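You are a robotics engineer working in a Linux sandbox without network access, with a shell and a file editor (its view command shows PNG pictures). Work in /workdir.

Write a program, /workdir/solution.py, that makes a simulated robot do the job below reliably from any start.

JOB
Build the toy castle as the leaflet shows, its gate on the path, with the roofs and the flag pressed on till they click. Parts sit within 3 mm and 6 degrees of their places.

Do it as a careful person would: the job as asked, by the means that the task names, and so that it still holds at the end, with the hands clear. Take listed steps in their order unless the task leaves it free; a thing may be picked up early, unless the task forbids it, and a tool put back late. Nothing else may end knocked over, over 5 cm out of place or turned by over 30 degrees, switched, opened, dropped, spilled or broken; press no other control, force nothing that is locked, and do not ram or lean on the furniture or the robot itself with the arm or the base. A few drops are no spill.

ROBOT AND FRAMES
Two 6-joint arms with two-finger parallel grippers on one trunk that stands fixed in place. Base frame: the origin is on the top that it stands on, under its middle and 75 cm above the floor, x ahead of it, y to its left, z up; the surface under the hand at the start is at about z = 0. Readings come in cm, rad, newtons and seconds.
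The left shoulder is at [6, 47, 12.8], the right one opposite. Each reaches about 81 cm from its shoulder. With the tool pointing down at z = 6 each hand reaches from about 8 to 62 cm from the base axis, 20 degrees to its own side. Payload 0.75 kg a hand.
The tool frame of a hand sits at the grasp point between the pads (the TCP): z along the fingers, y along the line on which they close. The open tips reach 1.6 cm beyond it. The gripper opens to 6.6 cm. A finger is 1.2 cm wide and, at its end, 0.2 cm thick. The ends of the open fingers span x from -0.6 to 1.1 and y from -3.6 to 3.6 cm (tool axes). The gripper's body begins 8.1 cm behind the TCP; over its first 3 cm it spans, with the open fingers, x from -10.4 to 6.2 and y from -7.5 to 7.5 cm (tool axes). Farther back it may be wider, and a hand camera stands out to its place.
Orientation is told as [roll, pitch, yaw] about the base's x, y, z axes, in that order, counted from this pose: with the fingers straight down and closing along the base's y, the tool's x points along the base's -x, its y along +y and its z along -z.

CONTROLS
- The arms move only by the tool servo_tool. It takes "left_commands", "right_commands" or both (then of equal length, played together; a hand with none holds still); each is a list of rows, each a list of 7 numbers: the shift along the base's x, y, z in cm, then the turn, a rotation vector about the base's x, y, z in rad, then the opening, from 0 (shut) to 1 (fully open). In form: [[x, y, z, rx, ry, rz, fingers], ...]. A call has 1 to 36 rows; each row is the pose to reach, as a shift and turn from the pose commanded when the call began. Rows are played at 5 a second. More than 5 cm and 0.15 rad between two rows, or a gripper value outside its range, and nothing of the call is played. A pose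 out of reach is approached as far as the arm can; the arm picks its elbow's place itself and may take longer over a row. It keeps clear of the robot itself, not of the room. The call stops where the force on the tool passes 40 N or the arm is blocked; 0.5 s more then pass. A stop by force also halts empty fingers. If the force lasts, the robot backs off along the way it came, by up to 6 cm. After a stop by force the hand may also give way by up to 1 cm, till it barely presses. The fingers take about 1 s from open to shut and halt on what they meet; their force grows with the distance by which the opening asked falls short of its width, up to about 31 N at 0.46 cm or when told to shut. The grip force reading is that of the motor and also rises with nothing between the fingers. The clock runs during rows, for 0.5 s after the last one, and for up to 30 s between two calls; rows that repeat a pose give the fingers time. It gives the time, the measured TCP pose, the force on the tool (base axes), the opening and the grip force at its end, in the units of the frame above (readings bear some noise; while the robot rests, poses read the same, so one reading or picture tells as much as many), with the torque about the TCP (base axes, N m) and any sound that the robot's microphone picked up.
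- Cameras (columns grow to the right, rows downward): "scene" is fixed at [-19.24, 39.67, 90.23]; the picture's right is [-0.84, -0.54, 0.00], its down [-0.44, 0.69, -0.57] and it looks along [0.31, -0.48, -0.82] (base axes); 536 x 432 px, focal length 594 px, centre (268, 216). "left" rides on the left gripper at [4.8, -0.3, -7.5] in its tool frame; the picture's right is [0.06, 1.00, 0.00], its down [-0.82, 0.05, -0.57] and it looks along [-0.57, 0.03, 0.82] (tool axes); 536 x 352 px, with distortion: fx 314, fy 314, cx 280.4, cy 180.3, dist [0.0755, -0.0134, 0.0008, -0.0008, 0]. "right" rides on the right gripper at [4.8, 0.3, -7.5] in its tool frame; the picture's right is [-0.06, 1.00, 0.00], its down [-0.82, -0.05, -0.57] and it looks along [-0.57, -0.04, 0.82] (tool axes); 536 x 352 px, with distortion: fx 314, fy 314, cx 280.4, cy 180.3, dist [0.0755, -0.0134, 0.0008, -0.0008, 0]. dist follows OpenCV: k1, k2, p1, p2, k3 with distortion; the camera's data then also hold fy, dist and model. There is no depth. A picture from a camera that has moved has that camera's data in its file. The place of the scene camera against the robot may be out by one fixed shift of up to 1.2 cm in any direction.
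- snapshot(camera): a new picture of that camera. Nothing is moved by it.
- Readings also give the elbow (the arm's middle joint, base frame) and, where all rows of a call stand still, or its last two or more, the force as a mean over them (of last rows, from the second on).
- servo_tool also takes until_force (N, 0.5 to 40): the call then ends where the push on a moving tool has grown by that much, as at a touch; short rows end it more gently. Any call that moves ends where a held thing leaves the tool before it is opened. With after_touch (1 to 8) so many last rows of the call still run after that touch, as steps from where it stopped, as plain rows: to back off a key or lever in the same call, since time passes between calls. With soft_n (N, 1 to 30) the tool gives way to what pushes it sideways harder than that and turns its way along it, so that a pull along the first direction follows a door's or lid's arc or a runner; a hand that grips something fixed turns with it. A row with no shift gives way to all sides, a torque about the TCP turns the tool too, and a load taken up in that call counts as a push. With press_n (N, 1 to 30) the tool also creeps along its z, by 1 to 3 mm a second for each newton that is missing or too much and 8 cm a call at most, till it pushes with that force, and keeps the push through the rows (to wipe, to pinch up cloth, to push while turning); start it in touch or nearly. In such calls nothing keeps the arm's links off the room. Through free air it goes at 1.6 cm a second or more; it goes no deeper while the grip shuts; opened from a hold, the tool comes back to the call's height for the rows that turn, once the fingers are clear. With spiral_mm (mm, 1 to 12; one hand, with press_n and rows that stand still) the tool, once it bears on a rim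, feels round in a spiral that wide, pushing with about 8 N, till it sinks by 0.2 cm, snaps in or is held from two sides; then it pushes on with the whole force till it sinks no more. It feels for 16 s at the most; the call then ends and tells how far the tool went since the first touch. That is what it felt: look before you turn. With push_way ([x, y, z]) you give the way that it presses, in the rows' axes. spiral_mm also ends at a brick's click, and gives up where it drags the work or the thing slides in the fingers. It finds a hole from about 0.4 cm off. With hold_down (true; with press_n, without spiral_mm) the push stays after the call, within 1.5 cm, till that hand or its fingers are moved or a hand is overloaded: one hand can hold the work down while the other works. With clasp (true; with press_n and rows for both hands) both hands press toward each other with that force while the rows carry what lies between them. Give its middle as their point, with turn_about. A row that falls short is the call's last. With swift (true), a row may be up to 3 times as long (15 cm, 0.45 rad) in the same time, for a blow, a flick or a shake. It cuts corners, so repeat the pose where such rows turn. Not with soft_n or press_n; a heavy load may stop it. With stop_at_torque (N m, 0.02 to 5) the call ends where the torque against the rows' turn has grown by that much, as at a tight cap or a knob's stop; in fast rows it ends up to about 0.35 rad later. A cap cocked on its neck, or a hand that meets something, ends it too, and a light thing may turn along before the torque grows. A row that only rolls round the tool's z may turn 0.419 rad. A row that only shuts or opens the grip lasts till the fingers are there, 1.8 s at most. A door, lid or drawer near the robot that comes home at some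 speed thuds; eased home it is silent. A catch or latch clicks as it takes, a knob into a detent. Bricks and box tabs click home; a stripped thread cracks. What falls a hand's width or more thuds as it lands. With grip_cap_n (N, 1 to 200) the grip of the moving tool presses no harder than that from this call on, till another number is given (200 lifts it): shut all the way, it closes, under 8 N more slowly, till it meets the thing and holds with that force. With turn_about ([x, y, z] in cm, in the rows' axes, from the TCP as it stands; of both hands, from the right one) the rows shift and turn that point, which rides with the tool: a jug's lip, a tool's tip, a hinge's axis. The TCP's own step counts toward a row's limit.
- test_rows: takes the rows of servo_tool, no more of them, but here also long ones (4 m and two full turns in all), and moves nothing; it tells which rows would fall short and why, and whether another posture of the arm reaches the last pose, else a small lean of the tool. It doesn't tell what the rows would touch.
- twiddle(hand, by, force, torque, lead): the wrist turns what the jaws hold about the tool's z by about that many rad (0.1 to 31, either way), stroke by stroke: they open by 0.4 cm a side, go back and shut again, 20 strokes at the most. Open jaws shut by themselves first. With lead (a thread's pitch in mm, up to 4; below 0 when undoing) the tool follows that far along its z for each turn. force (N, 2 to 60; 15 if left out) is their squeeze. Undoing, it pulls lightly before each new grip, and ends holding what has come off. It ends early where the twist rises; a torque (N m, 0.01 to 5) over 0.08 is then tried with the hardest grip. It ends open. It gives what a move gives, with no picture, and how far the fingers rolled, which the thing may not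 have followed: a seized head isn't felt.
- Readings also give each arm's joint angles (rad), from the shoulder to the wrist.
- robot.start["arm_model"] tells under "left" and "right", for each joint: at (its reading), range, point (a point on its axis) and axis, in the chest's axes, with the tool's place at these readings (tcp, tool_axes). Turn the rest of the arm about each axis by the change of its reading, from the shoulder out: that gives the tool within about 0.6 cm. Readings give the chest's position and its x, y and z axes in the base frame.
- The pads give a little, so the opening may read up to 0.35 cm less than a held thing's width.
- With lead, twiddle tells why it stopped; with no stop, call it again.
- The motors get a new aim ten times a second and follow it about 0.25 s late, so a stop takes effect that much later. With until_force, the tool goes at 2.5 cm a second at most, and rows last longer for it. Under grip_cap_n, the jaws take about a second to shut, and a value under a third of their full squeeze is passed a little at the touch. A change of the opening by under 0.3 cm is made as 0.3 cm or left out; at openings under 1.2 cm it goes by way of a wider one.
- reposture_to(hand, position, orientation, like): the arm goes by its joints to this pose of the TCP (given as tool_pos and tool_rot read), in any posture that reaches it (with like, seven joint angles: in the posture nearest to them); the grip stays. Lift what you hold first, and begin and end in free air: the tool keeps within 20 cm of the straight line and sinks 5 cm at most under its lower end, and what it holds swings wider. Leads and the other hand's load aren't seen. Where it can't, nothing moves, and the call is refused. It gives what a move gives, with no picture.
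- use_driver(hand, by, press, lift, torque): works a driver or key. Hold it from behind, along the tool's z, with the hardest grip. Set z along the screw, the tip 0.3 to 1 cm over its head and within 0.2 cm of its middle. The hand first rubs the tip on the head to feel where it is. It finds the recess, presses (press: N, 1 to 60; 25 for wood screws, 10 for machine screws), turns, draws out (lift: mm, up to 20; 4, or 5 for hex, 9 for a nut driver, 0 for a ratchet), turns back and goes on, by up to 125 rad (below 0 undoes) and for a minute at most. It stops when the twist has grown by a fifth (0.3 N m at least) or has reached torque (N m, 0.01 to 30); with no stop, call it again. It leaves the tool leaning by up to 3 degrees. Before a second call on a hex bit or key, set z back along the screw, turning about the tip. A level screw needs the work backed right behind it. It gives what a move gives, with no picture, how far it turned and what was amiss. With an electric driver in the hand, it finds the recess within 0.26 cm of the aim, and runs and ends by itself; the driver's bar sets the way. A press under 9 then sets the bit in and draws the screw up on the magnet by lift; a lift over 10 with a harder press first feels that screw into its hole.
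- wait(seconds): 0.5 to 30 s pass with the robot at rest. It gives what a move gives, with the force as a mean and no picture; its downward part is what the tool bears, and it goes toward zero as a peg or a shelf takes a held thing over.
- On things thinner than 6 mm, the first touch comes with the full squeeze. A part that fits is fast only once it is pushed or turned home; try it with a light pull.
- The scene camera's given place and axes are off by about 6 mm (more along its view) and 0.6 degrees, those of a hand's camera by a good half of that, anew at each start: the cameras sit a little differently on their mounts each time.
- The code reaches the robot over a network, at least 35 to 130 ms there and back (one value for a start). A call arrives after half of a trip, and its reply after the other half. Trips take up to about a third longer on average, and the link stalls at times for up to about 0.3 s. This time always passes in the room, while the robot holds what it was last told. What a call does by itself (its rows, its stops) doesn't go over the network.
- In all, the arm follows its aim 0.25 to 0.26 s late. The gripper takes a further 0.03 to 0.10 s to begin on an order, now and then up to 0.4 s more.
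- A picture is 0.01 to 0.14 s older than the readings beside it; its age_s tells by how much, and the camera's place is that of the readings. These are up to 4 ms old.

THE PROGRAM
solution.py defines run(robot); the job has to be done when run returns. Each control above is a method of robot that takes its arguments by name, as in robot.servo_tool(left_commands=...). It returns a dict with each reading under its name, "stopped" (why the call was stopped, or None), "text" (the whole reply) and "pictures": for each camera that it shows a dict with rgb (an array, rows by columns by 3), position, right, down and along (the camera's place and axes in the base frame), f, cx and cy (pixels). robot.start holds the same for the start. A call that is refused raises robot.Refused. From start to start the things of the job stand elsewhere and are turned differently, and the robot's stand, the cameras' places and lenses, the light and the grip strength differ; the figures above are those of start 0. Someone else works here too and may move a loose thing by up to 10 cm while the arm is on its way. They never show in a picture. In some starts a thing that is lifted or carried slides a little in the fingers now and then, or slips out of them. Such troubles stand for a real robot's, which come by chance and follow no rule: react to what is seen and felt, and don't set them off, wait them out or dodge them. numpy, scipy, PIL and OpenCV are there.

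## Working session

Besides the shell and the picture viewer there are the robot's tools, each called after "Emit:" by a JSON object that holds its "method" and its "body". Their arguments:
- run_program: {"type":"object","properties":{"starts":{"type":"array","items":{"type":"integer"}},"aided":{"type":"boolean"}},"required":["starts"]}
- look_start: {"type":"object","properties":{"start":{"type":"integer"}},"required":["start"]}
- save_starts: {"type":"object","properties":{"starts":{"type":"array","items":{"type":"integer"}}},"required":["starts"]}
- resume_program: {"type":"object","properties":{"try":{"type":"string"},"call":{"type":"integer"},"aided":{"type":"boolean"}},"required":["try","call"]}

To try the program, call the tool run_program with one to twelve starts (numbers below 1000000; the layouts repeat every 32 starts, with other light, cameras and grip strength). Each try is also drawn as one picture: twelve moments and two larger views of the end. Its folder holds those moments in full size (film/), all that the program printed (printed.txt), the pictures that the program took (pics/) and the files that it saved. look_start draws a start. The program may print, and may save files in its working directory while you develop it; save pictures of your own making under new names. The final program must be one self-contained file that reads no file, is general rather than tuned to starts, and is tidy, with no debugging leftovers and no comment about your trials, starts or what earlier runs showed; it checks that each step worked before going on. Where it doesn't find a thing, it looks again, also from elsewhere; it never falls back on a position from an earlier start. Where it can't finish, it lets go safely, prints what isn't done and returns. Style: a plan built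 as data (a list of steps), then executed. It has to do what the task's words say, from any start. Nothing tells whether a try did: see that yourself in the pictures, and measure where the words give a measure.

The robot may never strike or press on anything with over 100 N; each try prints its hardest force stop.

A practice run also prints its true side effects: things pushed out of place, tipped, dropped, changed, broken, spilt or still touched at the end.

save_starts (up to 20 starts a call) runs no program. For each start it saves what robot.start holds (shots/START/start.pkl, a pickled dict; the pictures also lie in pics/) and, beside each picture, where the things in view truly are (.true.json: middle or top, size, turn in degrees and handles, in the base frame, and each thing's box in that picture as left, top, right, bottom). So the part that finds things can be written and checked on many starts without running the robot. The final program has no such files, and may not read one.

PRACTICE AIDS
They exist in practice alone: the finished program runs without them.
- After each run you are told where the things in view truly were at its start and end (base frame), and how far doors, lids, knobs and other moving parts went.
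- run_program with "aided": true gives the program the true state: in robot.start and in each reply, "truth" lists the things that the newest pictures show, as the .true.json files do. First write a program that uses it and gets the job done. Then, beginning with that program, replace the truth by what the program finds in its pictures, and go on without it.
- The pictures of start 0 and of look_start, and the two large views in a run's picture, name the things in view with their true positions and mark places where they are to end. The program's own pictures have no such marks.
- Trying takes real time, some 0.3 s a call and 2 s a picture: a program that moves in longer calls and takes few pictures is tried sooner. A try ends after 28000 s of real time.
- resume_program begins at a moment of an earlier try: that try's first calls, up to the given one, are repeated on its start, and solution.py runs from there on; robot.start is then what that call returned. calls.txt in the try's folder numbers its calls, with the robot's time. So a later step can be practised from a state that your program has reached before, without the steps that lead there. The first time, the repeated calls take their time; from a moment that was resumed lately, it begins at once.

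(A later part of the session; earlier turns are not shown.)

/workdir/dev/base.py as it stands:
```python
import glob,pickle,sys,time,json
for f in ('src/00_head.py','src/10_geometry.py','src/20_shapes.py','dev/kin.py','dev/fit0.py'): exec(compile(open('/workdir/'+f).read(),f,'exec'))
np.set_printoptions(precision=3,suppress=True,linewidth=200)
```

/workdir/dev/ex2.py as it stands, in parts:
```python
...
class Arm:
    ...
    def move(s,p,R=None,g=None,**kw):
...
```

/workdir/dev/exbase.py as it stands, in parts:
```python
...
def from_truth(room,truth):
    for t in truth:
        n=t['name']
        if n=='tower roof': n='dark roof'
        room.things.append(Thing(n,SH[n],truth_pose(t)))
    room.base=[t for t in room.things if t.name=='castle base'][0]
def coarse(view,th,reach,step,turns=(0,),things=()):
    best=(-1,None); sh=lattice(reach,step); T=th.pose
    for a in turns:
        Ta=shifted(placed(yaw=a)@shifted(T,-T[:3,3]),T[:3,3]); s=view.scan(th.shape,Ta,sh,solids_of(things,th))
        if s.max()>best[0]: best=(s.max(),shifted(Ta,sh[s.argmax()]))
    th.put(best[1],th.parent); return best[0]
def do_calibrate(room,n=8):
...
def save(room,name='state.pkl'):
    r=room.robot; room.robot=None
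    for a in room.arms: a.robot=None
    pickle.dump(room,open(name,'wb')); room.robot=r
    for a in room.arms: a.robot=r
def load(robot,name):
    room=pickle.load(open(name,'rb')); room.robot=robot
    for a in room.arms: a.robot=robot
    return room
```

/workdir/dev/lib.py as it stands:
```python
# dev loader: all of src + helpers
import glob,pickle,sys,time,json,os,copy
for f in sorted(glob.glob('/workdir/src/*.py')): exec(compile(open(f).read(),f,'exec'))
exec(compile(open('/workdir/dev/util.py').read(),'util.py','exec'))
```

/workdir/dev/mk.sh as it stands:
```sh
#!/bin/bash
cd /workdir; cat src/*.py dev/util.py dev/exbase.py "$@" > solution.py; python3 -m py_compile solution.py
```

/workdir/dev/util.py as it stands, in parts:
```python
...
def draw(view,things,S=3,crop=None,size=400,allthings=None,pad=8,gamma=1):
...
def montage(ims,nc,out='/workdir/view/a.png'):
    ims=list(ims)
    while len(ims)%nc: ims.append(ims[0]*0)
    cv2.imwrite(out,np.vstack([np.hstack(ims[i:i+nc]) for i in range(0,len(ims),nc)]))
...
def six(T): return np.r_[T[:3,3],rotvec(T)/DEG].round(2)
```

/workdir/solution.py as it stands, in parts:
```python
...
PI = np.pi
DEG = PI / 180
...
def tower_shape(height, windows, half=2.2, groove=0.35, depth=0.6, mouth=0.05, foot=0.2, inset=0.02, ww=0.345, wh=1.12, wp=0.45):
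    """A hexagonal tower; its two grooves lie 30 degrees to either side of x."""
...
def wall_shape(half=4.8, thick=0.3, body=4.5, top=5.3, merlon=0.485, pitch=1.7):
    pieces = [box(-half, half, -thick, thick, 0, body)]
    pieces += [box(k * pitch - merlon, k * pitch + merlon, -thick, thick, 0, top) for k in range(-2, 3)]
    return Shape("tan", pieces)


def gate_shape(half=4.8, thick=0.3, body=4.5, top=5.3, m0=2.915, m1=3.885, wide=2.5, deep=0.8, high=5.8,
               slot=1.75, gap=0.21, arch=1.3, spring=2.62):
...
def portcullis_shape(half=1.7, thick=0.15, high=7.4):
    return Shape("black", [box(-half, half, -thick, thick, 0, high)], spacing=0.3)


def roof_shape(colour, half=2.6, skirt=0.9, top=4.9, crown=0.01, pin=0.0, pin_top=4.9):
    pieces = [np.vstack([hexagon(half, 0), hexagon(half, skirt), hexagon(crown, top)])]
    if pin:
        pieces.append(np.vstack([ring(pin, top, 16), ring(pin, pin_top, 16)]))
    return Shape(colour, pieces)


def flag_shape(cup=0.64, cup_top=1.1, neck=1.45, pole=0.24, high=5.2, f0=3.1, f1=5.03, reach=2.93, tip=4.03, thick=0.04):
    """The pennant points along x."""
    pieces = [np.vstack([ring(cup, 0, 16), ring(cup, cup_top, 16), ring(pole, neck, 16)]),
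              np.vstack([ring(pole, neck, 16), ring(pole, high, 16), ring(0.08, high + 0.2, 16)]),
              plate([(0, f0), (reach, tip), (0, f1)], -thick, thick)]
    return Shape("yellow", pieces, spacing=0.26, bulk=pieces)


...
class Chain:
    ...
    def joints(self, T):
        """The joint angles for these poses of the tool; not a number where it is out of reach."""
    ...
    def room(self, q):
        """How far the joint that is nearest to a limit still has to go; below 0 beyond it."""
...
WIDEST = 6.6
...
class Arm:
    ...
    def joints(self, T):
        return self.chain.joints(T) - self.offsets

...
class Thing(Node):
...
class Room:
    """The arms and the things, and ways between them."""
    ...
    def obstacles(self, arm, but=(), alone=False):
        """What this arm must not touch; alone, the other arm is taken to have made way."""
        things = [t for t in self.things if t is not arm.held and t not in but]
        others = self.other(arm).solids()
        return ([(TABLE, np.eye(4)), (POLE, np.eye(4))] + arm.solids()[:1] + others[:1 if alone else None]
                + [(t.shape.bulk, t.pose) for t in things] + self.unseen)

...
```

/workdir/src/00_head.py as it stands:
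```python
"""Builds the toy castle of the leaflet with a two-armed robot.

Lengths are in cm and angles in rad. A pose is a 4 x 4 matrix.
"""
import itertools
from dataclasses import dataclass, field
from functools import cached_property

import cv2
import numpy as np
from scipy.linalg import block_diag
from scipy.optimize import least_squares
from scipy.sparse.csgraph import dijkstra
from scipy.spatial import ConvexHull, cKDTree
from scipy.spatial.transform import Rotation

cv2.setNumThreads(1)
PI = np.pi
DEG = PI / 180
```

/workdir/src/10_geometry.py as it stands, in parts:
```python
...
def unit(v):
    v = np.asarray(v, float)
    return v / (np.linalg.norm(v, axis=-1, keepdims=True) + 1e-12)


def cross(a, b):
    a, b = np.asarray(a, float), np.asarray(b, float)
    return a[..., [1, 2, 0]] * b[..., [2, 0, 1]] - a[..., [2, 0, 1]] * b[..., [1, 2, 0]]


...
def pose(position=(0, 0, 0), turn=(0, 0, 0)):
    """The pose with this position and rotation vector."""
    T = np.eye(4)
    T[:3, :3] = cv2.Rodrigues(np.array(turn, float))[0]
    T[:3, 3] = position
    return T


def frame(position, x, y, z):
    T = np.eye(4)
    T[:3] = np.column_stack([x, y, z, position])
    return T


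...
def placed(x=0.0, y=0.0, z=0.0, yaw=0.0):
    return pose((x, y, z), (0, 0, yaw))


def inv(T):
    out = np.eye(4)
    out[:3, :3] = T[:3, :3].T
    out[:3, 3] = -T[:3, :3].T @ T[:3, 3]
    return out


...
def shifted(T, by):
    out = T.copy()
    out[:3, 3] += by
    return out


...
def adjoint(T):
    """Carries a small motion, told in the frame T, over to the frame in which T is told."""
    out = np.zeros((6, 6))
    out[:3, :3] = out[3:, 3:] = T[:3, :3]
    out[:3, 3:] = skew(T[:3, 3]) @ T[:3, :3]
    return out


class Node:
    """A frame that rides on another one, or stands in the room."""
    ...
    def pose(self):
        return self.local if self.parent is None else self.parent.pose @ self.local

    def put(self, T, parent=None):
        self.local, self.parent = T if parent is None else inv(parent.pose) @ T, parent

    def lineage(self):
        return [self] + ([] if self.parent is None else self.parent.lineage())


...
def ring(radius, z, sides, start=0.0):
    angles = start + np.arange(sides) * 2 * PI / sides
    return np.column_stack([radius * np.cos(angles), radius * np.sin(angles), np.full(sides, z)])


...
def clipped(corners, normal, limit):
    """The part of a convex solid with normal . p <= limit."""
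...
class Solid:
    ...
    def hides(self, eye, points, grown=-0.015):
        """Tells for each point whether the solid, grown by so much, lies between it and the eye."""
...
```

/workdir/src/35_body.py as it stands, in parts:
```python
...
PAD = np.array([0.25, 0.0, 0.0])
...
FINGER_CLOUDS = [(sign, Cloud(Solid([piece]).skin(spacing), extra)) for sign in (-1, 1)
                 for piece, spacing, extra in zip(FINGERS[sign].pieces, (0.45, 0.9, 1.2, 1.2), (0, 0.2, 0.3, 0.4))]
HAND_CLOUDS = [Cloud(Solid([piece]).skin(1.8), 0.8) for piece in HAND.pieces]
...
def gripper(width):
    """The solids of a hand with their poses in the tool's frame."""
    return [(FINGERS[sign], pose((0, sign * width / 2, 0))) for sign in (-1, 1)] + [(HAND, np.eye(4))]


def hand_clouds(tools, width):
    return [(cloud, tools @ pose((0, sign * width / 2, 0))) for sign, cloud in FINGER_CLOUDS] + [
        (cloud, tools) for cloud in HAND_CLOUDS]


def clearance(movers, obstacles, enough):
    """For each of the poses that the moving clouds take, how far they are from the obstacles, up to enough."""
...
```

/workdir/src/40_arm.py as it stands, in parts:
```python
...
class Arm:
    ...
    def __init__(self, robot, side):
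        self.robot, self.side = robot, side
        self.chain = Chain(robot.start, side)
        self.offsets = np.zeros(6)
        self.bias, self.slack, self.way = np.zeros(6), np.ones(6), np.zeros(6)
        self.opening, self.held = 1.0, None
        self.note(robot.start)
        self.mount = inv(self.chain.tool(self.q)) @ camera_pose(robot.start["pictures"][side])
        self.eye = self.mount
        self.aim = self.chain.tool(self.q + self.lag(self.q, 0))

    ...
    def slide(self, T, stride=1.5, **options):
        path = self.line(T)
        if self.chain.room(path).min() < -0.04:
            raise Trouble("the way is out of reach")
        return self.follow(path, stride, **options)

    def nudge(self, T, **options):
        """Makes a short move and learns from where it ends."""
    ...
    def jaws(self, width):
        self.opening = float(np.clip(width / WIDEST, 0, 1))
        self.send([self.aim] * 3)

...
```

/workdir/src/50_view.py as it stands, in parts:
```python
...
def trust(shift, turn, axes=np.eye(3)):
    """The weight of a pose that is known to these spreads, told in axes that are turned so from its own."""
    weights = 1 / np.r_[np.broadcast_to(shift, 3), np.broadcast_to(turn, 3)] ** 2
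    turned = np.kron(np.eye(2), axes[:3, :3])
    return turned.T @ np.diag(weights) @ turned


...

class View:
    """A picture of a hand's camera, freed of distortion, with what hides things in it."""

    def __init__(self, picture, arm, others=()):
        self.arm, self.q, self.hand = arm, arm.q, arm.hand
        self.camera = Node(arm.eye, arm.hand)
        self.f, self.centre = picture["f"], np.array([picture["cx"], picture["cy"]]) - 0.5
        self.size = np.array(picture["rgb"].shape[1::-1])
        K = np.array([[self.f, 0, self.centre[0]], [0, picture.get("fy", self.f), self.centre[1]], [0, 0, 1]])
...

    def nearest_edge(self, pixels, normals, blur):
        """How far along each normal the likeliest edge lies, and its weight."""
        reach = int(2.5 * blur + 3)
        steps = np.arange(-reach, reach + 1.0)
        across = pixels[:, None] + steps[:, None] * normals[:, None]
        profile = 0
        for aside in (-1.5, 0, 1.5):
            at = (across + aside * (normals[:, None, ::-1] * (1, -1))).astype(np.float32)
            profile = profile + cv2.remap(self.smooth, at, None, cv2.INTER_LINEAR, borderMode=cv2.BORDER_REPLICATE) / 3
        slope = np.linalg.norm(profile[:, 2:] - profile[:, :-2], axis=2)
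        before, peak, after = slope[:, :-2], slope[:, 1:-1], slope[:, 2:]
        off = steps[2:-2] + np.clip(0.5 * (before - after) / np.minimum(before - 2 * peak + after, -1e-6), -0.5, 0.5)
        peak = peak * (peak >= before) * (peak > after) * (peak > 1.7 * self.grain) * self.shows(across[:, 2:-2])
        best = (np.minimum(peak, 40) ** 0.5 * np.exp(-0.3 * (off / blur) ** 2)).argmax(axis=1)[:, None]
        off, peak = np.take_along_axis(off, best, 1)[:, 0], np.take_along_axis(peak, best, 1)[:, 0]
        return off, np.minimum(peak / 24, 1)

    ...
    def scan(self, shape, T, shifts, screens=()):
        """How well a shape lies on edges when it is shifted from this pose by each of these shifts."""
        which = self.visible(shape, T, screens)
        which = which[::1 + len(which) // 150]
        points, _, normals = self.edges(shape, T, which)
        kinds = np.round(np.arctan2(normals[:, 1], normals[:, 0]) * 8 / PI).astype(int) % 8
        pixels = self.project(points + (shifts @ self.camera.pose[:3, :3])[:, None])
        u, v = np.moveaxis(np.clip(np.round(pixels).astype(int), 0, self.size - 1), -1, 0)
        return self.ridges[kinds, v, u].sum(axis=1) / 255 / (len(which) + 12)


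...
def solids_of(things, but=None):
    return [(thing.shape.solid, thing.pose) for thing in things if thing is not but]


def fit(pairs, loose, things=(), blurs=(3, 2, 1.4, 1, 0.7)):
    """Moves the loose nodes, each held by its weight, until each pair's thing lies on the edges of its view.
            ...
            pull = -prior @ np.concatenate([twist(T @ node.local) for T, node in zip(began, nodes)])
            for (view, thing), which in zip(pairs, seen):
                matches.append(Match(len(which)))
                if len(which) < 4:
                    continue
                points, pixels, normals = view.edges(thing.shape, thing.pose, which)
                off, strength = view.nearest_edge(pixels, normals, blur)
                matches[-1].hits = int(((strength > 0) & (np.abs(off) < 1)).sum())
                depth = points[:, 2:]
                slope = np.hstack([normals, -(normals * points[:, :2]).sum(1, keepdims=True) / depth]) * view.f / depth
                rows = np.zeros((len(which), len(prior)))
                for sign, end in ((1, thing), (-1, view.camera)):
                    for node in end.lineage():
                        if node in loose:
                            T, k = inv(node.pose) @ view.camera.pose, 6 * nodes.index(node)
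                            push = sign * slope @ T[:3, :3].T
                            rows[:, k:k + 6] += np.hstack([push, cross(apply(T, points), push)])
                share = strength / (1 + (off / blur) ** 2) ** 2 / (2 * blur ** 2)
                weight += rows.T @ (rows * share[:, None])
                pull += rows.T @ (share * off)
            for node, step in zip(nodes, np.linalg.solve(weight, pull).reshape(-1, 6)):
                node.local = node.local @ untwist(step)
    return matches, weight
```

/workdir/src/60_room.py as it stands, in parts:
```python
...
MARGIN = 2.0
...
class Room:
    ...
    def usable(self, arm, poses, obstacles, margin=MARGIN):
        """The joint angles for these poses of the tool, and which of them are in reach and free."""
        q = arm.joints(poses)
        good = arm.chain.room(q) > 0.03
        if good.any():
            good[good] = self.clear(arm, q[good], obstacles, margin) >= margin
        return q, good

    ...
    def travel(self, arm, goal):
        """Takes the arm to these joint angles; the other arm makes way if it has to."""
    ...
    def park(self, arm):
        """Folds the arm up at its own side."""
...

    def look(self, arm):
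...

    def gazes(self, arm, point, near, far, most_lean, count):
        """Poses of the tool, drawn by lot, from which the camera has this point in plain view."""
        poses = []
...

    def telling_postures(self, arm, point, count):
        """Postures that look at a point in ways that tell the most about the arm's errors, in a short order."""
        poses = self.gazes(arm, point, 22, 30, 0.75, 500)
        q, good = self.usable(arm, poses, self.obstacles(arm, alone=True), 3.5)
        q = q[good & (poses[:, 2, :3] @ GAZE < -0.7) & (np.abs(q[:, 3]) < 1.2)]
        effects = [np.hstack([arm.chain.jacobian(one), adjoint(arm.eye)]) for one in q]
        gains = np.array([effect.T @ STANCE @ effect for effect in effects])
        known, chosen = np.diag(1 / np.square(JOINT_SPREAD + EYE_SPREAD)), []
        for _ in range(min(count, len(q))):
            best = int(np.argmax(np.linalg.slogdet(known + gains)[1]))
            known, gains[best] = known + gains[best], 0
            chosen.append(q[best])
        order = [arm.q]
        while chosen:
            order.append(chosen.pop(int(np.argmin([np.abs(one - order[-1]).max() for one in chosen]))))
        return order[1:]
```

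Emit:
{"method": "run_program", "body": {"starts": [0], "aided": true}}

```text
start 0: the program crashed; ended at 76 s after 38 calls; force stops 0; side effects: none; picture: runs/011_start0/film.png
truly, at the start (base frame, cm): castle base middle [26.9, -5.2, 0.7], turned 169.0 degrees; short tower middle [33.3, 12.7, 3.9], turned -153.0 degrees; short tower middle [38.5, 38.5, 3.9], turned 137.0 degrees; tall tower middle [9.3, 2.7, 5.2], turned -165.0 degrees; castle wall middle [28.7, -27.1, 3.6], turned -86.0 degrees; castle wall middle [33.7, -26.8, 3.6], turned -86.0 degrees; gate wall middle [9.9, -22.4, 2.9], turned 79.0 degrees; portcullis middle [38.3, -36.8, 4.6], turned -86.0 degrees; tower roof middle [46.0, 26.9, 2.5], turned 130.0 degrees; tower roof middle [19.9, 16.3, 2.5], turned 117.0 degrees; tower roof middle [27.4, 27.6, 2.5], turned -93.0 degrees; toy flag middle [26.6, -39.3, 0.9], turned -105.0 degrees; leaflet middle [54.9, -13.1, 13.3], turned -86.0 degrees; slotted board middle [34.0, -30.7, 1.2], turned -86.0 degrees
truly, at the end (base frame, cm): castle base middle [26.9, -5.2, 0.7], turned 169.0 degrees; short tower middle [33.3, 12.7, 3.9], turned -153.0 degrees; tall tower middle [9.3, 2.7, 5.2], turned -165.0 degrees; castle wall middle [28.7, -27.1, 3.6], turned -86.0 degrees; castle wall middle [33.7, -26.8, 3.6], turned -86.0 degrees; gate wall middle [9.9, -22.4, 2.9], turned 79.0 degrees; portcullis middle [38.3, -36.8, 4.6], turned -86.0 degrees; tower roof middle [19.9, 16.3, 2.5], turned 117.0 degrees; tower roof middle [27.4, 27.6, 2.5], turned -93.0 degrees; toy flag middle [26.6, -39.3, 0.9], turned -105.0 degrees; slotted board middle [34.0, -30.7, 1.2], turned -86.0 degrees; leaflet middle [54.9, -13.1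, 13.3], turned -86.0 degrees
/workdir/runs/011_start0 ['.link', 'solution.py', 'printed.txt', 'pics'] True
left 0 0.73 [Match(count=166, hits=153)] 0.2 7.5
left 1 0.87 [Match(count=248, hits=231)] 0.4 9.9
left 2 0.86 [Match(count=219, hits=205)] 0.7 12.8
left 3 0.87 [Match(count=189, hits=178)] 1.7 15.8
left 4 0.89 [Match(count=248, hits=233)] 2.0 17.7
left 5 0.86 [Match(count=180, hits=166)] 1.2 25.4
left 6 0.88 [Match(count=195, hits=181)] 0.8 28.4
left 7 0.85 [Match(count=161, hits=149)] 1.4 30.9
right 0 0.62 [Match(count=227, hits=194)] 0.2 40.9
right 1 0.85 [Match(count=191, hits=172)] 0.5 42.7
right 2 0.84 [Match(count=210, hits=171)] 1.2 46.6
right 3 0.82 [Match(count=215, hits=202)] 2.6 49.4
right 4 0.87 [Match(count=173, hits=155)] 1.3 53.3
right 5 0.84 [Match(count=176, hits=169)] 1.0 56.5
right 6 0.89 [Match(count=133, hits=123)] 1.4 66.5
right 7 0.84 [Match(count=156, hits=142)] 1.4 69.4
[1.491 1.421 1.058 1.809 2.528 1.184 1.758 0.986 2.333 1.737 0.949 3.207 1.299 1.482 1.238 1.44 ] [array([ 0.007, -0.004, -0.003, -0.049,  0.025, -0.015]), array([ 0.006,  0.01 , -0.015, -0.046,  0.083,  0.029])]
Traceback (most recent call last):
  File "solution.py", line 1088, in run
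    T=shifted(tilted(rng.uniform(-2,0),.0),room.base.pose[:3,3]+[rng.uniform(-3,6),rng.uniform(-3,6),16]); room.travel(a,a.joints(T))
                                                                                                           ~~~~~~~~~~~^^^^^^^^^^^^^^^
  File "solution.py", line 972, in travel
    path = self.route(arm, goal) if self.clear(arm, goal[None], other.solids())[0] >= MARGIN else None
           ~~~~~~~~~~^^^^^^^^^^^
  File "solution.py", line 940, in route
    if free(*ends):
       ~~~~^^^^^^^
  File "solution.py", line 933, in free
    q = np.linspace(a, b, 2 + int(np.abs(a - b) @ LEVERS / 2.5))
                              ~~~^^^^^^^^^^^^^^^^^^^^^^^^^^^^^^
ValueError: cannot convert float NaN to integer
```

```bash
cd /workdir
python3 - <<'EOF'
s=open('/workdir/src/35_body.py').read()
s=s.replace('''def hand_clouds(tools, width):
    return [(cloud, tools @ pose((0, sign * width / 2, 0))) for sign, cloud in FINGER_CLOUDS] + [
        (cloud, tools) for cloud in HAND_CLOUDS]
''','''def hand_clouds(tools, widths):
    fingers = {sign: shifted(tools, tools[:, :3, 1] * np.reshape(widths, (-1, 1)) * sign / 2) for sign in (-1, 1)}
    return [(cloud, fingers[sign]) for sign, cloud in FINGER_CLOUDS] + [(cloud, tools) for cloud in HAND_CLOUDS]
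''')
open('/workdir/src/35_body.py','w').write(s)
s=open('/workdir/src/10_geometry.py').read()
s=s.replace("    out[:3, 3] += by\n","    out[..., :3, 3] += by\n")
open('/workdir/src/10_geometry.py','w').write(s)
EOF
cat > src/65_parts.py <<'EOF'


# ---------------------------------------------------------------- kinds of parts and their grips

X, Y, Z = np.eye(3)
TIP = 1.6


@dataclass
class Pinch:
    """Two opposite spots of a part; depths tell how far the fingertips may reach past them."""
    point: tuple
    axis: np.ndarray
    width: float
    cost: float = 0.0
    depths: tuple = (0.8,)


class Grips:
    """The poses of the tool, in a part's frame, in which the fingers hold it."""

    def __init__(self, shape, pinches):
        rows = []
        for pinch in pinches:
            down = -Z if abs(pinch.axis[2]) < 0.9 else Y
            for angle, flip, depth in itertools.product(np.arange(0, 360, 15) * DEG, (-1, 1), pinch.depths):
                y, z = flip * pinch.axis, pose(turn=angle * pinch.axis)[:3, :3] @ down
                tool = frame(pinch.point, cross(y, z), y, z) @ pose((-PAD[0], 0, depth - TIP))
                rows.append((tool, pinch.width, pinch.cost + pinch.depths[0] - depth))
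        tools, widths, costs = map(np.array, zip(*rows))
        free = clearance(hand_clouds(tools, widths + 0.7), [(shape.bulk, np.eye(4))], 0.1) > 0.03
        self.tools, self.widths, self.costs = tools[free], widths[free], costs[free]
        self.spans = np.minimum(self.widths + 1.7, WIDEST)


class Kind:
    """A kind of part: how it looks, in how many turns it fits, and where it can be held."""

    def __init__(self, name, shape, turns, pinches):
        self.name, self.shape, self.pinches = name, shape, pinches
        self.twins = [placed(yaw=2 * PI * k / turns) for k in range(turns)]

    @cached_property
    def grips(self):
        return Grips(self.shape, self.pinches)


def tower_kind(name, height, windows):
    return Kind(name, tower_shape(height, windows), 1, [
        Pinch((0, 0, z), axis, 4.4, cost + 0.3 * (abs(axis[1]) < 0.9))
        for axis in ring(1, 0, 6, PI / 6)[:3] for z, cost in ((height - 1.6, 0.0), (2.2, 1.0))])


def roof_kind(name, shape):
    return Kind(name, shape, 6, [Pinch((0, 0, 0.5), axis, 5.2, 0.0, (0.3, 0.1)) for axis in ring(1, 0, 6, PI / 6)[:3]])


KINDS = {kind.name: kind for kind in (
    tower_kind("tall tower", 10.4, [4.3, 7.35]),
    tower_kind("short tower", 7.8, [4.3]),
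    Kind("wall", wall_shape(), 2,
         [Pinch((x, 0, 3.7), Y, 0.6, 0.15 * abs(x)) for x in (-3.8, -1.7, 0, 1.7, 3.8)]
         + [Pinch((x, 0, 2.65), Z, 5.3, 0.5, (0.8, 0.15)) for x in (-3.4, 0, 3.4)]),
    Kind("gate", gate_shape(), 2,
         [Pinch((x, 0, 4.8), Y, 1.6, 0.15 * abs(x)) for x in (-1.7, 0, 1.7)]
         + [Pinch((x, 0, 3.5), Y, 0.6, 1.0, (0.5,)) for x in (-4.0, 4.0)]
         + [Pinch((x, 0, 2.9), Z, 5.8, 0.5, (0.6,)) for x in (-1.9, 1.9)]),
    Kind("portcullis", portcullis_shape(), 2,
         [Pinch((0, 0, z), Y, 0.3, cost, (0.6,)) for z, cost in ((6.6, 0.0), (3.6, 1.0))]
         + [Pinch((0, 0, z), X, 3.4, 1.0, (0.6, 0.05)) for z in (6.6, 2.5)]),
    roof_kind("dark roof", roof_shape("dark", top=4.9, crown=0.09)),
    roof_kind("red roof", roof_shape("red", top=4.2, crown=0.56, pin=0.21)),
    Kind("flag", flag_shape(), 1,
         [Pinch((0, 0, 0.6), axis, 1.3, 0.2, (0.5, 0.3)) for axis in (X, Y)]
         + [Pinch((0, 0, 2.2), axis, 0.48, 0.0, (0.5, 0.25)) for axis in (X, Y)]
         + [Pinch((0, 0, 4.4), Y, 0.48, 1.0, (0.5,))]))}
EOF
cat > dev/t17.py <<'EOF'
exec(open('/workdir/dev/lib.py').read()); exec(open('/workdir/dev/exbase.py').read())
class R: pass
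for k in KINDS.values(): print(k.name,len(k.grips.tools))
def truth_of(st):
    out=[]
    for f in glob.glob(f'shots/{st}/pics/*.true.json'):
        for t in json.load(open(f))['things']:
            if not any(t['name']==u['name'] and t['centre']==u['centre'] for u in out): out.append(t)
    return out
def rate(room,arm,tools,spans,ways,obstacles):
    q=np.array([arm.joints(shifted(tools,w)) for w in ways]); rm=arm.chain.room(q).min(0); ok=(rm>0.02)&(tools[:,2,2]<-.15)
    c=np.full(len(tools),-1.)
    if ok.any():
        P=np.concatenate([shifted(tools,w)[ok] for w in ways]); c[ok]=clearance(hand_clouds(P,np.tile(spans[ok],len(ways))),obstacles,1).reshape(len(ways),-1).min(0)
    return c>0.05
R7=13/np.sqrt(3); S=[placed(*p[:2],.5,np.arctan2(-p[1],-p[0])) for p in ring(R7,0,3,PI/2)]
def mid(a,b): d=b[:3,3]-a[:3,3]; m=(a[:3,3]+b[:3,3])/2; return placed(m[0],m[1],1.33,np.arctan2(d[1],d[0]))
PL=[('tall tower',S[0],2.3),('short tower',S[1],2.3),('short tower',S[2],2.3),('wall',mid(S[0],S[1]),10.3),('wall',mid(S[0],S[2]),10.3),('gate',mid(S[1],S[2]),7.8),('portcullis',mid(S[1],S[2]),6.8),
    ('dark roof',S[1]@placed(z=7),2.3),('dark roof',S[2]@placed(z=7),2.3),('red roof',S[0]@placed(z=9.6),2.3),('flag',S[0]@placed(z=13.8),2)]
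NM={'castle wall':'wall','gate wall':'gate','toy flag':'flag','dark roof':'roof'}
for st in range(32):
    r=R(); r.start=pickle.load(open(f'shots/{st}/start.pkl','rb')); room=Room(r)
    try: from_truth(room,truth_of(st))
    except IndexError: print(st,'no base'); continue
    line=f'{st:2d} {room.base.pose[:2,3].round(0)} '; used=[]; src=[t for t in room.things if t.name not in('castle base','leaflet','slotted board')]
    for name,T,lift in PL:
        k=KINDS[name]; g=k.grips; G=room.base.pose@T
        c=[t for t in src if t not in used and (NM.get(t.name,t.name)==name or NM.get(t.name)=='roof' and 'roof' in name)]
        th=c[0] if c else None; used.append(th); s=''
        pl={a.side:np.any([rate(room,a,G@tw@g.tools,g.widths+1.0,[0*Z,lift*Z/2,lift*Z],room.obstacles(a,[th],True)) for tw in k.twins],0) for a in room.arms}
        if th is None or name=='flag' or name=='gate' and st in(8,9,13,19): s='?'
        else:
            pk={}
            for a in room.arms:
                P=th.pose@g.tools; pk[a.side]=rate(room,a,P,g.spans,[0*Z,-4*P[:,:3,2],4*Z],room.obstacles(a,[th],True))
            s=''.join(x[0].upper() for x in pk if (pk[x]&pl[x]).any())
            if not s: s='('+''.join(x[0] for x in pk if pk[x].any())+'>'+''.join(x[0] for x in pl if pl[x].any())+')'
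        if s=='?': s+=''.join(x[0] for x in pl if pl[x].any())
        line+=f'{s:7s}'
        if th in room.things: room.things.remove(th)
        room.things.append(Thing(name,k.shape,G))
    print(line)
EOF
time python3 dev/t17.py
```

```text
tall tower 204
short tower 288
wall 452
gate 276
portcullis 288
dark roof 288
red roof 288
flag 394
 0 [27. -3.] R      LR     L      R      R      (>lr)  R      L      LR     L      ?lr    
 1 [25. -3.] L      L      L      R      R      (>lr)  R      (>lr)  L      L      ?lr    
 2 [28. -7.] L      L      L      R      R      R      R      L      L      L      ?lr    
 3 [26. -5.] L      L      L      R      R      R      R      (>lr)  L      L      ?lr    
 4 [22. -5.] LR     L      L      R      R      R      R      LR     L      L      ?lr    
 5 [27. -4.] L      L      L      R      R      R      R      L      L      L      ?lr    
 6 [ 27. -12.] L      R      (l>lr) R      R      R      R      L      (l>lr) L      ?lr    
 7 [29.  2.] L      L      L      R      (lr>l) R      R      L      LR     L      ?lr    
 8 [23.  5.] L      L      L      R      (lr>l) ?l     R      L      L      L      ?lr    
 9 [28. -2.] (l>lr) L      L      R      R      ?lr    R      L      L      L      ?lr    
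10 [29. -4.] L      L      L      R      R      R      ?lr    L      L      LR     ?lr    
11 [23.  8.] L      L      (l>lr) (r>l)  (r>l)  (r>l)  R      L      L      L      ?lr    
12 [29. -6.] L      (lr>lr)L      R      R      R      R      LR     L      L      ?lr    
13 [28.  6.] L      L      ?lr    R      (lr>l) ?lr    R      L      L      L      ?lr    
14 [23.  1.] L      L      L      R      R      (r>lr) R      L      L      L      ?lr    
15 [25. -3.] L      L      LR     R      R      R      ?lr    L      L      L      ?lr    
16 [25.  2.] L      L      L      (lr>l) R      (>lr)  R      L      L      L      ?lr    
17 [24. -5.] L      L      L      R      R      R      R      L      L      LR     ?lr    
18 [28. -4.] L      L      L      R      R      R      R      L      L      L      ?lr    
19 [30. -5.] L      L      (l>lr) R      R      ?lr    R      LR     L      L      ?lr    
20 [24.  8.] L      L      L      (r>l)  R      R      R      L      L      (>lr)  ?lr    
21 [25. -1.] LR     L      L      R      R      ?lr    R      L      L      L      ?lr    
22 [19. -1.] L      L      L      R      R      (>l)   R      L      L      L      ?lr    
23 [26. -2.] L      L      L      R      R      R      R      L      L      L      ?lr    
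24 [20.  5.] L      L      L      R      (lr>)  (>l)   R      (>lr)  L      L      ?lr    
25 [23. -4.] L      L      L      R      R      R      R      L      L      L      ?lr    
26 [27. -2.] L      (l>lr) L      R      R      (r>lr) R      L      L      L      ?lr    
27 [26. -3.] L      LR     L      R      R      R      R      LR     L      L      ?lr    
28 [22.  3.] L      (l>lr) ?lr    (r>l)  R      R      R      L      L      L      ?lr    
29 [21. -5.] L      LR     L      R      R      R      R      L      L      LR     ?lr    
30 [23. -7.] L      LR     L      R      R      R      R      LR     L      L      ?lr    
31 [19.  0.] L      L      L      R      R      (r>l)  R      LR     L      L      ?lr    
real	0m25.664s
user	0m50.250s
sys	0m0.268s
```

```bash
cd /workdir && python3 - <<'EOF'
s=open('src/50_view.py').read()
i=s.index('class View:'); j=s.index('    def nearest_edge')
s=s[:i]+'''class Lens:
    """A camera's picture geometry, once the picture is freed of distortion."""

    def __init__(self, picture):
        self.f, self.centre = picture["f"], np.array([picture["cx"], picture["cy"]]) - 0.5
        self.size = np.array(picture["rgb"].shape[1::-1])
        given, plain = (np.array([[self.f, 0, self.centre[0]], [0, fy, self.centre[1]], [0, 0, 1]])
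                        for fy in (picture.get("fy", self.f), self.f))
        self.maps = cv2.initUndistortRectifyMap(given, np.array(picture.get("dist", np.zeros(5))), None, plain,
                                                tuple(self.size), cv2.CV_32FC1)
        self.filled = cv2.remap(np.ones(self.size[::-1], np.uint8), *self.maps, cv2.INTER_NEAREST)

    def project(self, points):
        """Pixels of points that are told in the camera's frame."""
        return points[..., :2] / np.maximum(points[..., 2:], 0.3) * self.f + self.centre

    def pick(self, image, pixels):
        u, v = np.moveaxis(np.clip(np.round(pixels).astype(int), 0, self.size - 1), -1, 0)
        return image[..., v, u]

    def silhouette(self, solids):
        """A mask of these solids, whose poses are told in the camera's frame."""
        mask = np.zeros(self.size[::-1], np.uint8)
        for corners in (apply(T, piece) for solid, T in solids for piece in solid.pieces):
            if corners[:, 2].max() > 0.6:
                corners = clipped(corners, -Z, -0.5) if corners[:, 2].min() < 0.5 else corners
                cv2.fillConvexPoly(mask, cv2.convexHull(np.round(self.project(corners)).astype(np.int32)), 1)
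        return mask

    def past_fingers(self, eye, width):
        """A mask of the pixels that the hand's own fingers leave free."""
        fingers = self.silhouette([(solid, inv(eye) @ T) for solid, T in gripper(width)[:2]])
        return cv2.erode(self.filled & ~fingers, np.ones((9, 9), np.uint8), borderValue=0)


class Sight:
    """What a hand's camera has in view from one pose of the hand."""

    def __init__(self, arm, hand, valid, screens):
        self.arm, self.hand, self.valid, self.screens = arm, hand, valid, screens
        self.lens, self.camera = arm.lens, Node(arm.eye, hand)

    def shows(self, pixels):
        return self.lens.pick(self.valid, pixels) > 0

    def pixels(self, points):
        return self.lens.project(apply(inv(self.camera.pose), points))

    def rays(self, pixels):
        flat = (np.asarray(pixels, float) - self.lens.centre) / self.lens.f
        return unit(np.concatenate([flat, np.ones_like(flat[..., :1])], axis=-1)) @ self.camera.pose[:3, :3].T

    def unhidden(self, points, screens):
        """Tells for points in the room whether the camera sees them past these solids."""
        camera = self.camera.pose
        seen = apply(inv(camera), points)
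        free = (seen[:, 2] > 1) & self.shows(self.lens.project(seen))
        for solid, T in self.screens + screens:
            back = inv(T)
            free[free] = ~solid.hides(apply(back, camera[:3, 3]), apply(back, points[free]), 0.0)
        return free

    def visible(self, shape, T, screens=()):
        """Which edge points of a shape at this pose are to be seen."""
        eye = apply(inv(T), self.camera.pose[:3, 3])
        toward = unit(eye - shape.points)
        one, other = (toward * shape.one).sum(1), (toward * shape.other).sum(1)
        keep = (np.maximum(one, other) > 0) & (~shape.rounded | (one * other < 0))
        keep &= np.abs((toward * shape.ways).sum(1)) < 0.98
        keep[keep] = self.unhidden(apply(T, shape.points[keep]), list(screens))
        keep[keep] = ~shape.solid.hides(eye, shape.points[keep])
        return np.flatnonzero(keep)

    def edges(self, shape, T, which):
        """The points in the camera's frame, their pixels and the edges' normals in the picture."""
        T = inv(self.camera.pose) @ T
        points = apply(T, shape.points[which])
        pixels = self.lens.project(points)
        along = unit(self.lens.project(points + 0.01 * shape.ways[which] @ T[:3, :3].T) - pixels)
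        return points, pixels, along[:, ::-1] * (-1, 1)

    def slopes(self, thing, points, normals, nodes):
        """How far a thing's edges move across themselves in the picture when these nodes move."""
        depth = points[:, 2:]
        slope = np.hstack([normals, -(normals * points[:, :2]).sum(1, keepdims=True) / depth]) * self.lens.f / depth
        rows = np.zeros((len(points), len(nodes), 6))
        for sign, end in ((1, thing), (-1, self.camera)):
            for node in end.lineage():
                if node in nodes:
                    T = inv(node.pose) @ self.camera.pose
                    push = sign * slope @ T[:3, :3].T
                    rows[:, nodes.index(node)] += np.hstack([push, cross(apply(T, points), push)])
        return rows.reshape(len(points), -1)


class View(Sight):
    """A picture of a hand's camera."""

    def __init__(self, picture, arm, others=()):
        super().__init__(arm, arm.hand, arm.lens.past_fingers(arm.eye, arm.width),
                         [solid for other in others for solid in other.solids()])
        self.q = arm.q
        self.rgb = cv2.remap(picture["rgb"], *self.lens.maps, cv2.INTER_CUBIC, borderMode=cv2.BORDER_REPLICATE)
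        self.smooth = cv2.GaussianBlur(self.rgb.astype(np.float32), (0, 0), 0.6)
        steps = np.linalg.norm(self.smooth[::4, 2::4] - self.smooth[::4, :-2:4], axis=2)
        self.grain = max(1.5, float(np.median(steps)))

'''+s[j:]
s=s.replace('''        pixels = self.project(points + (shifts @ self.camera.pose[:3, :3])[:, None])
        u, v = np.moveaxis(np.clip(np.round(pixels).astype(int), 0, self.size - 1), -1, 0)''','''        pixels = self.lens.project(points + (shifts @ self.camera.pose[:3, :3])[:, None])
        u, v = np.moveaxis(np.clip(np.round(pixels).astype(int), 0, self.lens.size - 1), -1, 0)''')
i=s.index('                depth = points[:, 2:]'); j=s.index('                share = strength')
s=s[:i]+'                rows = view.slopes(thing, points, normals, nodes)\n'+s[j:]
open('src/50_view.py','w').write(s)
s=open('src/40_arm.py').read()
s=s.replace("        self.eye = self.mount\n","        self.eye, self.lens = self.mount, Lens(robot.start[\"pictures\"][side])\n")
open('src/40_arm.py','w').write(s)
s=open('src/65_parts.py').read()
s=s.replace("X, Y, Z = np.eye(3)\n","")
open('src/65_parts.py','w').write(s)
s=open('src/00_head.py').read()
s+="X, Y, Z = np.eye(3)\n"
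open('src/00_head.py','w').write(s)
s=open('src/60_room.py').read()
s=s.replace('''    def telling_postures(''','''    def best_gaze(self, arm, poses, things, loose, worth, count=40):
        """Of these poses, the joint angles from which a look at the things leaves the least doubt.

        loose holds the weights with which nodes are known so far; worth(spread) tells what doubt their
        spread means.
        """
        q, good = self.usable(arm, poses, self.obstacles(arm), MARGIN + 0.7)
        valid, screens = arm.lens.past_fingers(arm.eye, arm.width), self.other(arm).solids()
        best = (np.inf, None)
        for k in np.flatnonzero(good)[:count]:
            sight = Sight(arm, Node(poses[k]), valid, screens)
            weight = block_diag(*loose.values(), trust(0.15, 0.006))
            for thing in things:
                which = sight.visible(thing.shape, thing.pose, solids_of(self.things, thing))
                points, _, normals = sight.edges(thing.shape, thing.pose, which)
                rows = sight.slopes(thing, points, normals, [*loose, sight.hand]) if len(which) else weight[:0]
                weight = weight + rows.T @ rows / 2
            doubt = worth(np.linalg.inv(weight)) * (1 + np.abs(q[k] - arm.q).max() / 12)
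            best = min(best, (doubt, q[k]), key=lambda entry: entry[0])
        return best[1]

    def telling_postures(''')
open('src/60_room.py','w').write(s)
EOF
cat >> dev/exbase.py <<'EOF'
R7=13/np.sqrt(3); SOCK=[placed(*p[:2],.5,np.arctan2(-p[1],-p[0])) for p in ring(R7,0,3,PI/2)]
def mid(a,b): d=b[:3,3]-a[:3,3]; m=(a[:3,3]+b[:3,3])/2; return placed(m[0],m[1],1.33,np.arctan2(d[1],d[0]))
def rate(room,arm,tools,spans,ways,obstacles):
    q=np.array([arm.joints(shifted(tools,w)) for w in ways]); rm=arm.chain.room(q).min(0); ok=(rm>0.03)&(tools[:,2,2]<-.15)
    c=np.full(len(tools),-1.)
    if ok.any():
        P=np.concatenate([shifted(tools,w)[ok] for w in ways]); c[ok]=clearance(hand_clouds(P,np.tile(spans[ok],len(ways))),obstacles,1).reshape(len(ways),-1).min(0)
    return np.where(c>0.05,np.arccos(-tools[:,2,2].clip(-1,1))**2*1.5+np.maximum(.25-rm,0)*4+np.maximum(.5-c,0),np.inf)
def direct(room,th,k,G,lift,sides=('left','right')):
    g=k.grips; best=(np.inf,)
    for a in room.arms:
        if a.side not in sides: continue
        ob=room.obstacles(a,[th],True); P=th.pose@g.tools; pk=rate(room,a,P,g.spans,[0*Z,-4*P[:,:3,2],4*Z],ob)
        for tw in k.twins:
            c=pk+g.costs+2*rate(room,a,G@tw@g.tools,g.widths+1,[0*Z,lift*Z/2,lift*Z],ob)
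            if c.min()<best[0]: best=(c.min(),a,int(c.argmin()),tw)
    return best
IMS=[]
def show(a,tag,T=None):
    r=a.reply; ex={k:v for k,v in r.items() if k not in KEYS and 'mean force' not in k and 'allow' not in k and v is not None}
    print(f'{tag:12s} t{r["time"]:.0f}', six(inv(T)@a.held.pose) if T is not None and a.held else six(a.hand.pose)[:3],'F',a.force,'w',a.width,r[a.side+'_grasp_force'],ex or '')
KEYS={'stopped','text','time','chest position','chest axes','pictures','truth'}|{s+k for s in('left','right') for k in('_tool_pos','_tool_rot','_wrist_force','_moment','_width','_grasp_force','_joint angles','_elbow')}
def pick(room,a,th,k,i,lift=5):
    g=k.grips; a.jaws(WIDEST); T=th.pose@g.tools[i]
    P=np.array([T@pose((x,0,-z)) for x,z in((4,10),(3,12),(2,8),(4,14),(0,10),(0,14),(0,7))]); q,ok=room.usable(a,P,room.obstacles(a,alone=True))
    room.travel(a,q[ok][0]); v=room.look(a); T0=th.pose; s=coarse(v,th,1.5,.15,(0,),room.things)
    m,w=fit([(v,th)],{th:trust((1,1,.1),(.01,.01,.1))},room.things); print('found',th.name,round(s,2),m,six(inv(T0)@th.pose)); IMS.append(draw(v,[th],3,[th],400,room.things))
    T=th.pose@g.tools[i]; a.jaws(g.spans[i]); a.slide(T@pose((0,0,-3.5)),3); a.nudge(T@pose((0,0,-2.5))); a.nudge(T); show(a,'at'); print(six(inv(T)@a.hand.pose))
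    a.jaws(0); show(a,'shut'); th.put(th.pose,a.hand); a.held=th; a.slide(shifted(a.hand.pose,lift*Z)); show(a,'lifted')
    th.local=inv(g.tools[i])
    inhand(room,a)
def inhand(room,a):
    th=a.held; v=room.look(a); T0=th.local; m,w=fit([(v,th)],{th:trust((.3,.1,.3),(.03,.1,.03),th.local)},room.things,blurs=(8,6,4,3,2,1.4,1,.7))
    print('in hand',m,six(th.local@inv(T0)),np.sqrt(np.diag(np.linalg.inv(w)))); IMS.append(draw(v,[th],3,[th],400,room.things)); return v
def observe(room,a,targets,point,move=True):
    o=room.other(a); th=a.held; base=room.base
    def loose(): return {th:trust((.3,.1,.3),(.03,.1,.03),th.local),base:trust(.3,.01)}
    if move:
        def worth(S):
            D=np.hstack([np.eye(6),-adjoint(inv(th.pose)@base.pose),np.zeros((6,6))]); return np.sqrt(np.diag(D@S@D.T)@np.square([1,1,.3,2,2,3]))
        L={th:trust(.06,.006),base:trust(.08,.004)}
        q=room.best_gaze(o,room.gazes(o,point,16,27,1.2,600),[th]+targets,L,worth); room.travel(o,q)
    vo=room.look(o); va=room.look(a); T0,B0=th.local,base.local
    m,w=fit([(v,t) for v in(vo,va) for t in [th]+targets],{**loose(),vo.hand:trust(.3,.01)},room.things,blurs=(4,3,2,1.4,1,.7))
    print('observe',[(x.hits,x.count) for x in m],'grip',six(th.local@inv(T0)),'base',six(inv(B0)@base.local))
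    IMS.append(draw(vo,[th]+targets,3,[th],400,room.things,30)); im=draw(va,[th]+targets,3,None,400,room.things); IMS.append(np.vstack([im,np.zeros((400-len(im),400,3),np.uint8)]))
def tool_for(a,T): return T@inv(a.held.local)
def foot(a): return a.held.local[:3,3]
def release(room,a,parent,back=7):
    th=a.held; th.put(th.pose,parent); a.held=None; a.jaws(min(a.width+1.6,WIDEST)); show(a,'opened'); a.slide(a.hand.pose@pose((0,0,-back)))
EOF
cat > dev/ex8.py <<'EOF'
def run(robot):
    room=Room(robot); from_truth(room,robot.start['truth']); do_calibrate(room); room.park(room.arms[1])
    th=[t for t in room.things if t.name=='tall tower'][0]; k=KINDS['tall tower']; G=SOCK[0]
    c,a,i,tw=direct(room,th,k,room.base.pose@G,2.3); print(c,a.side,six(k.grips.tools[i]))
    pick(room,a,th,k,i)
    H=lambda z:tool_for(a,shifted(room.base.pose@G,z*Z))
    room.travel(a,a.joints(H(4.5))); a.nudge(H(2.5)); a.nudge(H(1.6))
    observe(room,a,[room.base],(room.base.pose@G)[:3,3]+2*Z)
    for n in range(6):
        a.nudge(H(1.3)); show(a,'settle',room.base.pose@G); print(((a.joints(H(1.3))-a.q)*1000).round(1),(a.bias*1000).round(0),a.slack.round(1))
    observe(room,a,[room.base],None,False); show(a,'seen',room.base.pose@G)
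    montage(IMS,4,'a.png'); save(room)
EOF
dev/mk.sh dev/ex8.py
```

```text
(no output)
```

Emit:
{"method": "run_program", "body": {"starts": [2], "aided": true}}

```text
start 2: the program crashed; ended at 90 s after 61 calls; force stops 0; side effects: keep tower is still touched; picture: runs/012_start2/film.png
truly, at the start (base frame, cm): castle base middle [30.1, -7.9, 0.7], turned -105.0 degrees; short tower middle [47.5, 17.2, 3.9], turned -1.0 degrees; short tower middle [39.6, 26.7, 3.9], turned -3.0 degrees; tall tower middle [54.8, 28.6, 5.2], turned -173.0 degrees; castle wall middle [28.4, -33.2, 3.6], turned -74.0 degrees; castle wall middle [33.2, -31.8, 3.6], turned -74.0 degrees; gate wall middle [15.1, -18.8, 2.9], turned 168.0 degrees; portcullis middle [39.8, -40.7, 4.6], turned -74.0 degrees; tower roof middle [21.2, 9.7, 2.5], turned -164.0 degrees; tower roof middle [29.2, 24.9, 2.5], turned -106.0 degrees; tower roof middle [28.7, 37.1, 2.5], turned 103.0 degrees; toy flag middle [15.7, -28.4, 0.4], turned -127.0 degrees; leaflet middle [56.4, -13.5, 13.3], turned -88.0 degrees; slotted board middle [34.3, -35.5, 1.2], turned -74.0 degrees
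truly, at the end (base frame, cm): castle base middle [30.1, -7.9, 0.7], turned -105.0 degrees; short tower middle [47.5, 17.2, 3.9], turned -1.0 degrees; short tower middle [39.6, 26.7, 3.9], turned -3.0 degrees; tall tower middle [35.4, -9.3, 6.9], turned 166.0 degrees; castle wall middle [28.4, -33.2, 3.6], turned -74.0 degrees; castle wall middle [33.2, -31.8, 3.6], turned -74.0 degrees; gate wall middle [15.1, -18.8, 2.9], turned 168.0 degrees; portcullis middle [39.8, -40.7, 4.6], turned -74.0 degrees; tower roof middle [21.2, 9.7, 2.5], turned -164.0 degrees; tower roof middle [29.2, 24.9, 2.5], turned -106.0 degrees; tower roof middle [28.7, 37.1, 2.5], turned 103.0 degrees; toy flag middle [15.7, -28.4, 0.4], turned -127.0 degrees; leaflet middle [56.4, -13.5, 13.3], turned -88.0 degrees; slotted board middle [34.3, -35.5, 1.2], turned -74.0 degrees
  -0.16    9.62 -139.3    80.43   37.33]
found tall tower 0.83 [Match(count=247, hits=215)] [ 0.04  0.05 -0.05  0.54 -0.17 -0.3 ]
at           t70 [54.6  28.77  9.58] F [-10.7   2.9   0.9] w 6.1 0.0 
[ 0.02 -0.07 -0.03  0.07  0.19  0.2 ]
shut         t71 [54.67 28.71  9.56] F [-6.8  1.8  0.5] w 4.32 30.6 
lifted       t73 [54.74 28.85 14.27] F [ 1.9 -0.8 -7.1] w 4.32 30.9 
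in hand [Match(count=122, hits=97)] [ 0.01 -0.02  0.02  0.01  0.01 -0.01] [0.023 0.028 0.01  0.003 0.003 0.005]
observe [(123, 141), (127, 141), (95, 120), (13, 13)] grip [-0.    0.    0.01 -0.06  0.25 -0.18] base [ 0.15 -0.14 -0.   -0.32 -0.11 -0.21]
settle       t84 [ 0.04 -0.1   0.9  -0.23 -0.29  0.16] F [ 11.9 -19.1   0. ] w 4.32 30.5 
[-0.7 -5.  -2.6 -0.2  1.6  2.1] [  0. -13.  12.  -5.  -9.   2.] [1.  1.1 1.  2.2 1.9 0.8]
settle       t86 [ 0.01  0.02  1.22 -0.18 -0.04  0.18] F [ 1.  -1.1 -7.3] w 4.32 30.3 
[ 1.9 -3.7  5.  -5.3 -3.2  7. ] [  2. -16.  14.  -9. -10.   8.] [1.  1.1 0.7 2.2 1.4 0.8]
settle       t86 [-0.04  0.08  1.33  0.33  0.2  -0.04] F [ 10.6 -20.3   0.7] w 4.32 30.9 
[-0.5  3.5 -7.5  3.5 10.2 -3.8] [  2. -13.  11.  -7.  -6.   5.] [0.9 1.1 0.3 1.5 0.3 0.8]
settle       t88 [-0.13 -0.07  1.28  0.11  0.26  0.36] F [ 3.2 -4.3  2.8] w 4.32 30.7 
[-0.7  3.9 -9.  -4.3 10.4  5.1] [  1. -12.   7.  -9.  -2.   7.] [0.9 1.2 0.8 0.6 2.  0.3]
settle       t88 [0.   0.02 1.27 0.2  0.1  0.04] F [-3.3  7.2 -0.8] w 4.32 30.2 
[-0.2  3.5 -8.8  2.1  9.  -1.4] [ 1. -9.  0. -8.  5.  6.] [0.9 1.2 0.8 0.3 2.  0.3]
settle       t90 [0.01 0.02 1.26 0.19 0.09 0.04] F [-3.3  6.5 -0.5] w 4.32 31.3 
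[-0.1  3.4 -9.   2.1  9.  -1.3] [ 1. -6. -7. -8. 12.  5.] [0.9 1.2 0.8 0.7 2.  0.3]
observe [(127, 144), (125, 138), (95, 120), (13, 13)] grip [-0.    0.   -0.    0.08 -0.02 -0.03] base [ 0.01  0.02  0.01 -0.05 -0.08 -0.02]
seen         t90 [ 0.06 -0.04  1.25  0.02  0.09 -0.02] F [-3.3  6.5 -0.5] w 4.32 31.3 
Traceback (most recent call last):
  File "solution.py", line 1270, in run
    montage(IMS,4,'a.png'); save(room)
                            ~~~~^^^^^^
  File "solution.py", line 1203, in save
    pickle.dump(room,open(name,'wb')); room.robot=r
    ~~~~~~~~~~~^^^^^^^^^^^^^^^^^^^^^^
_pickle.PicklingError: Can't pickle <class '<run_path>.Room'>: import of module '<run_path>' failed
```

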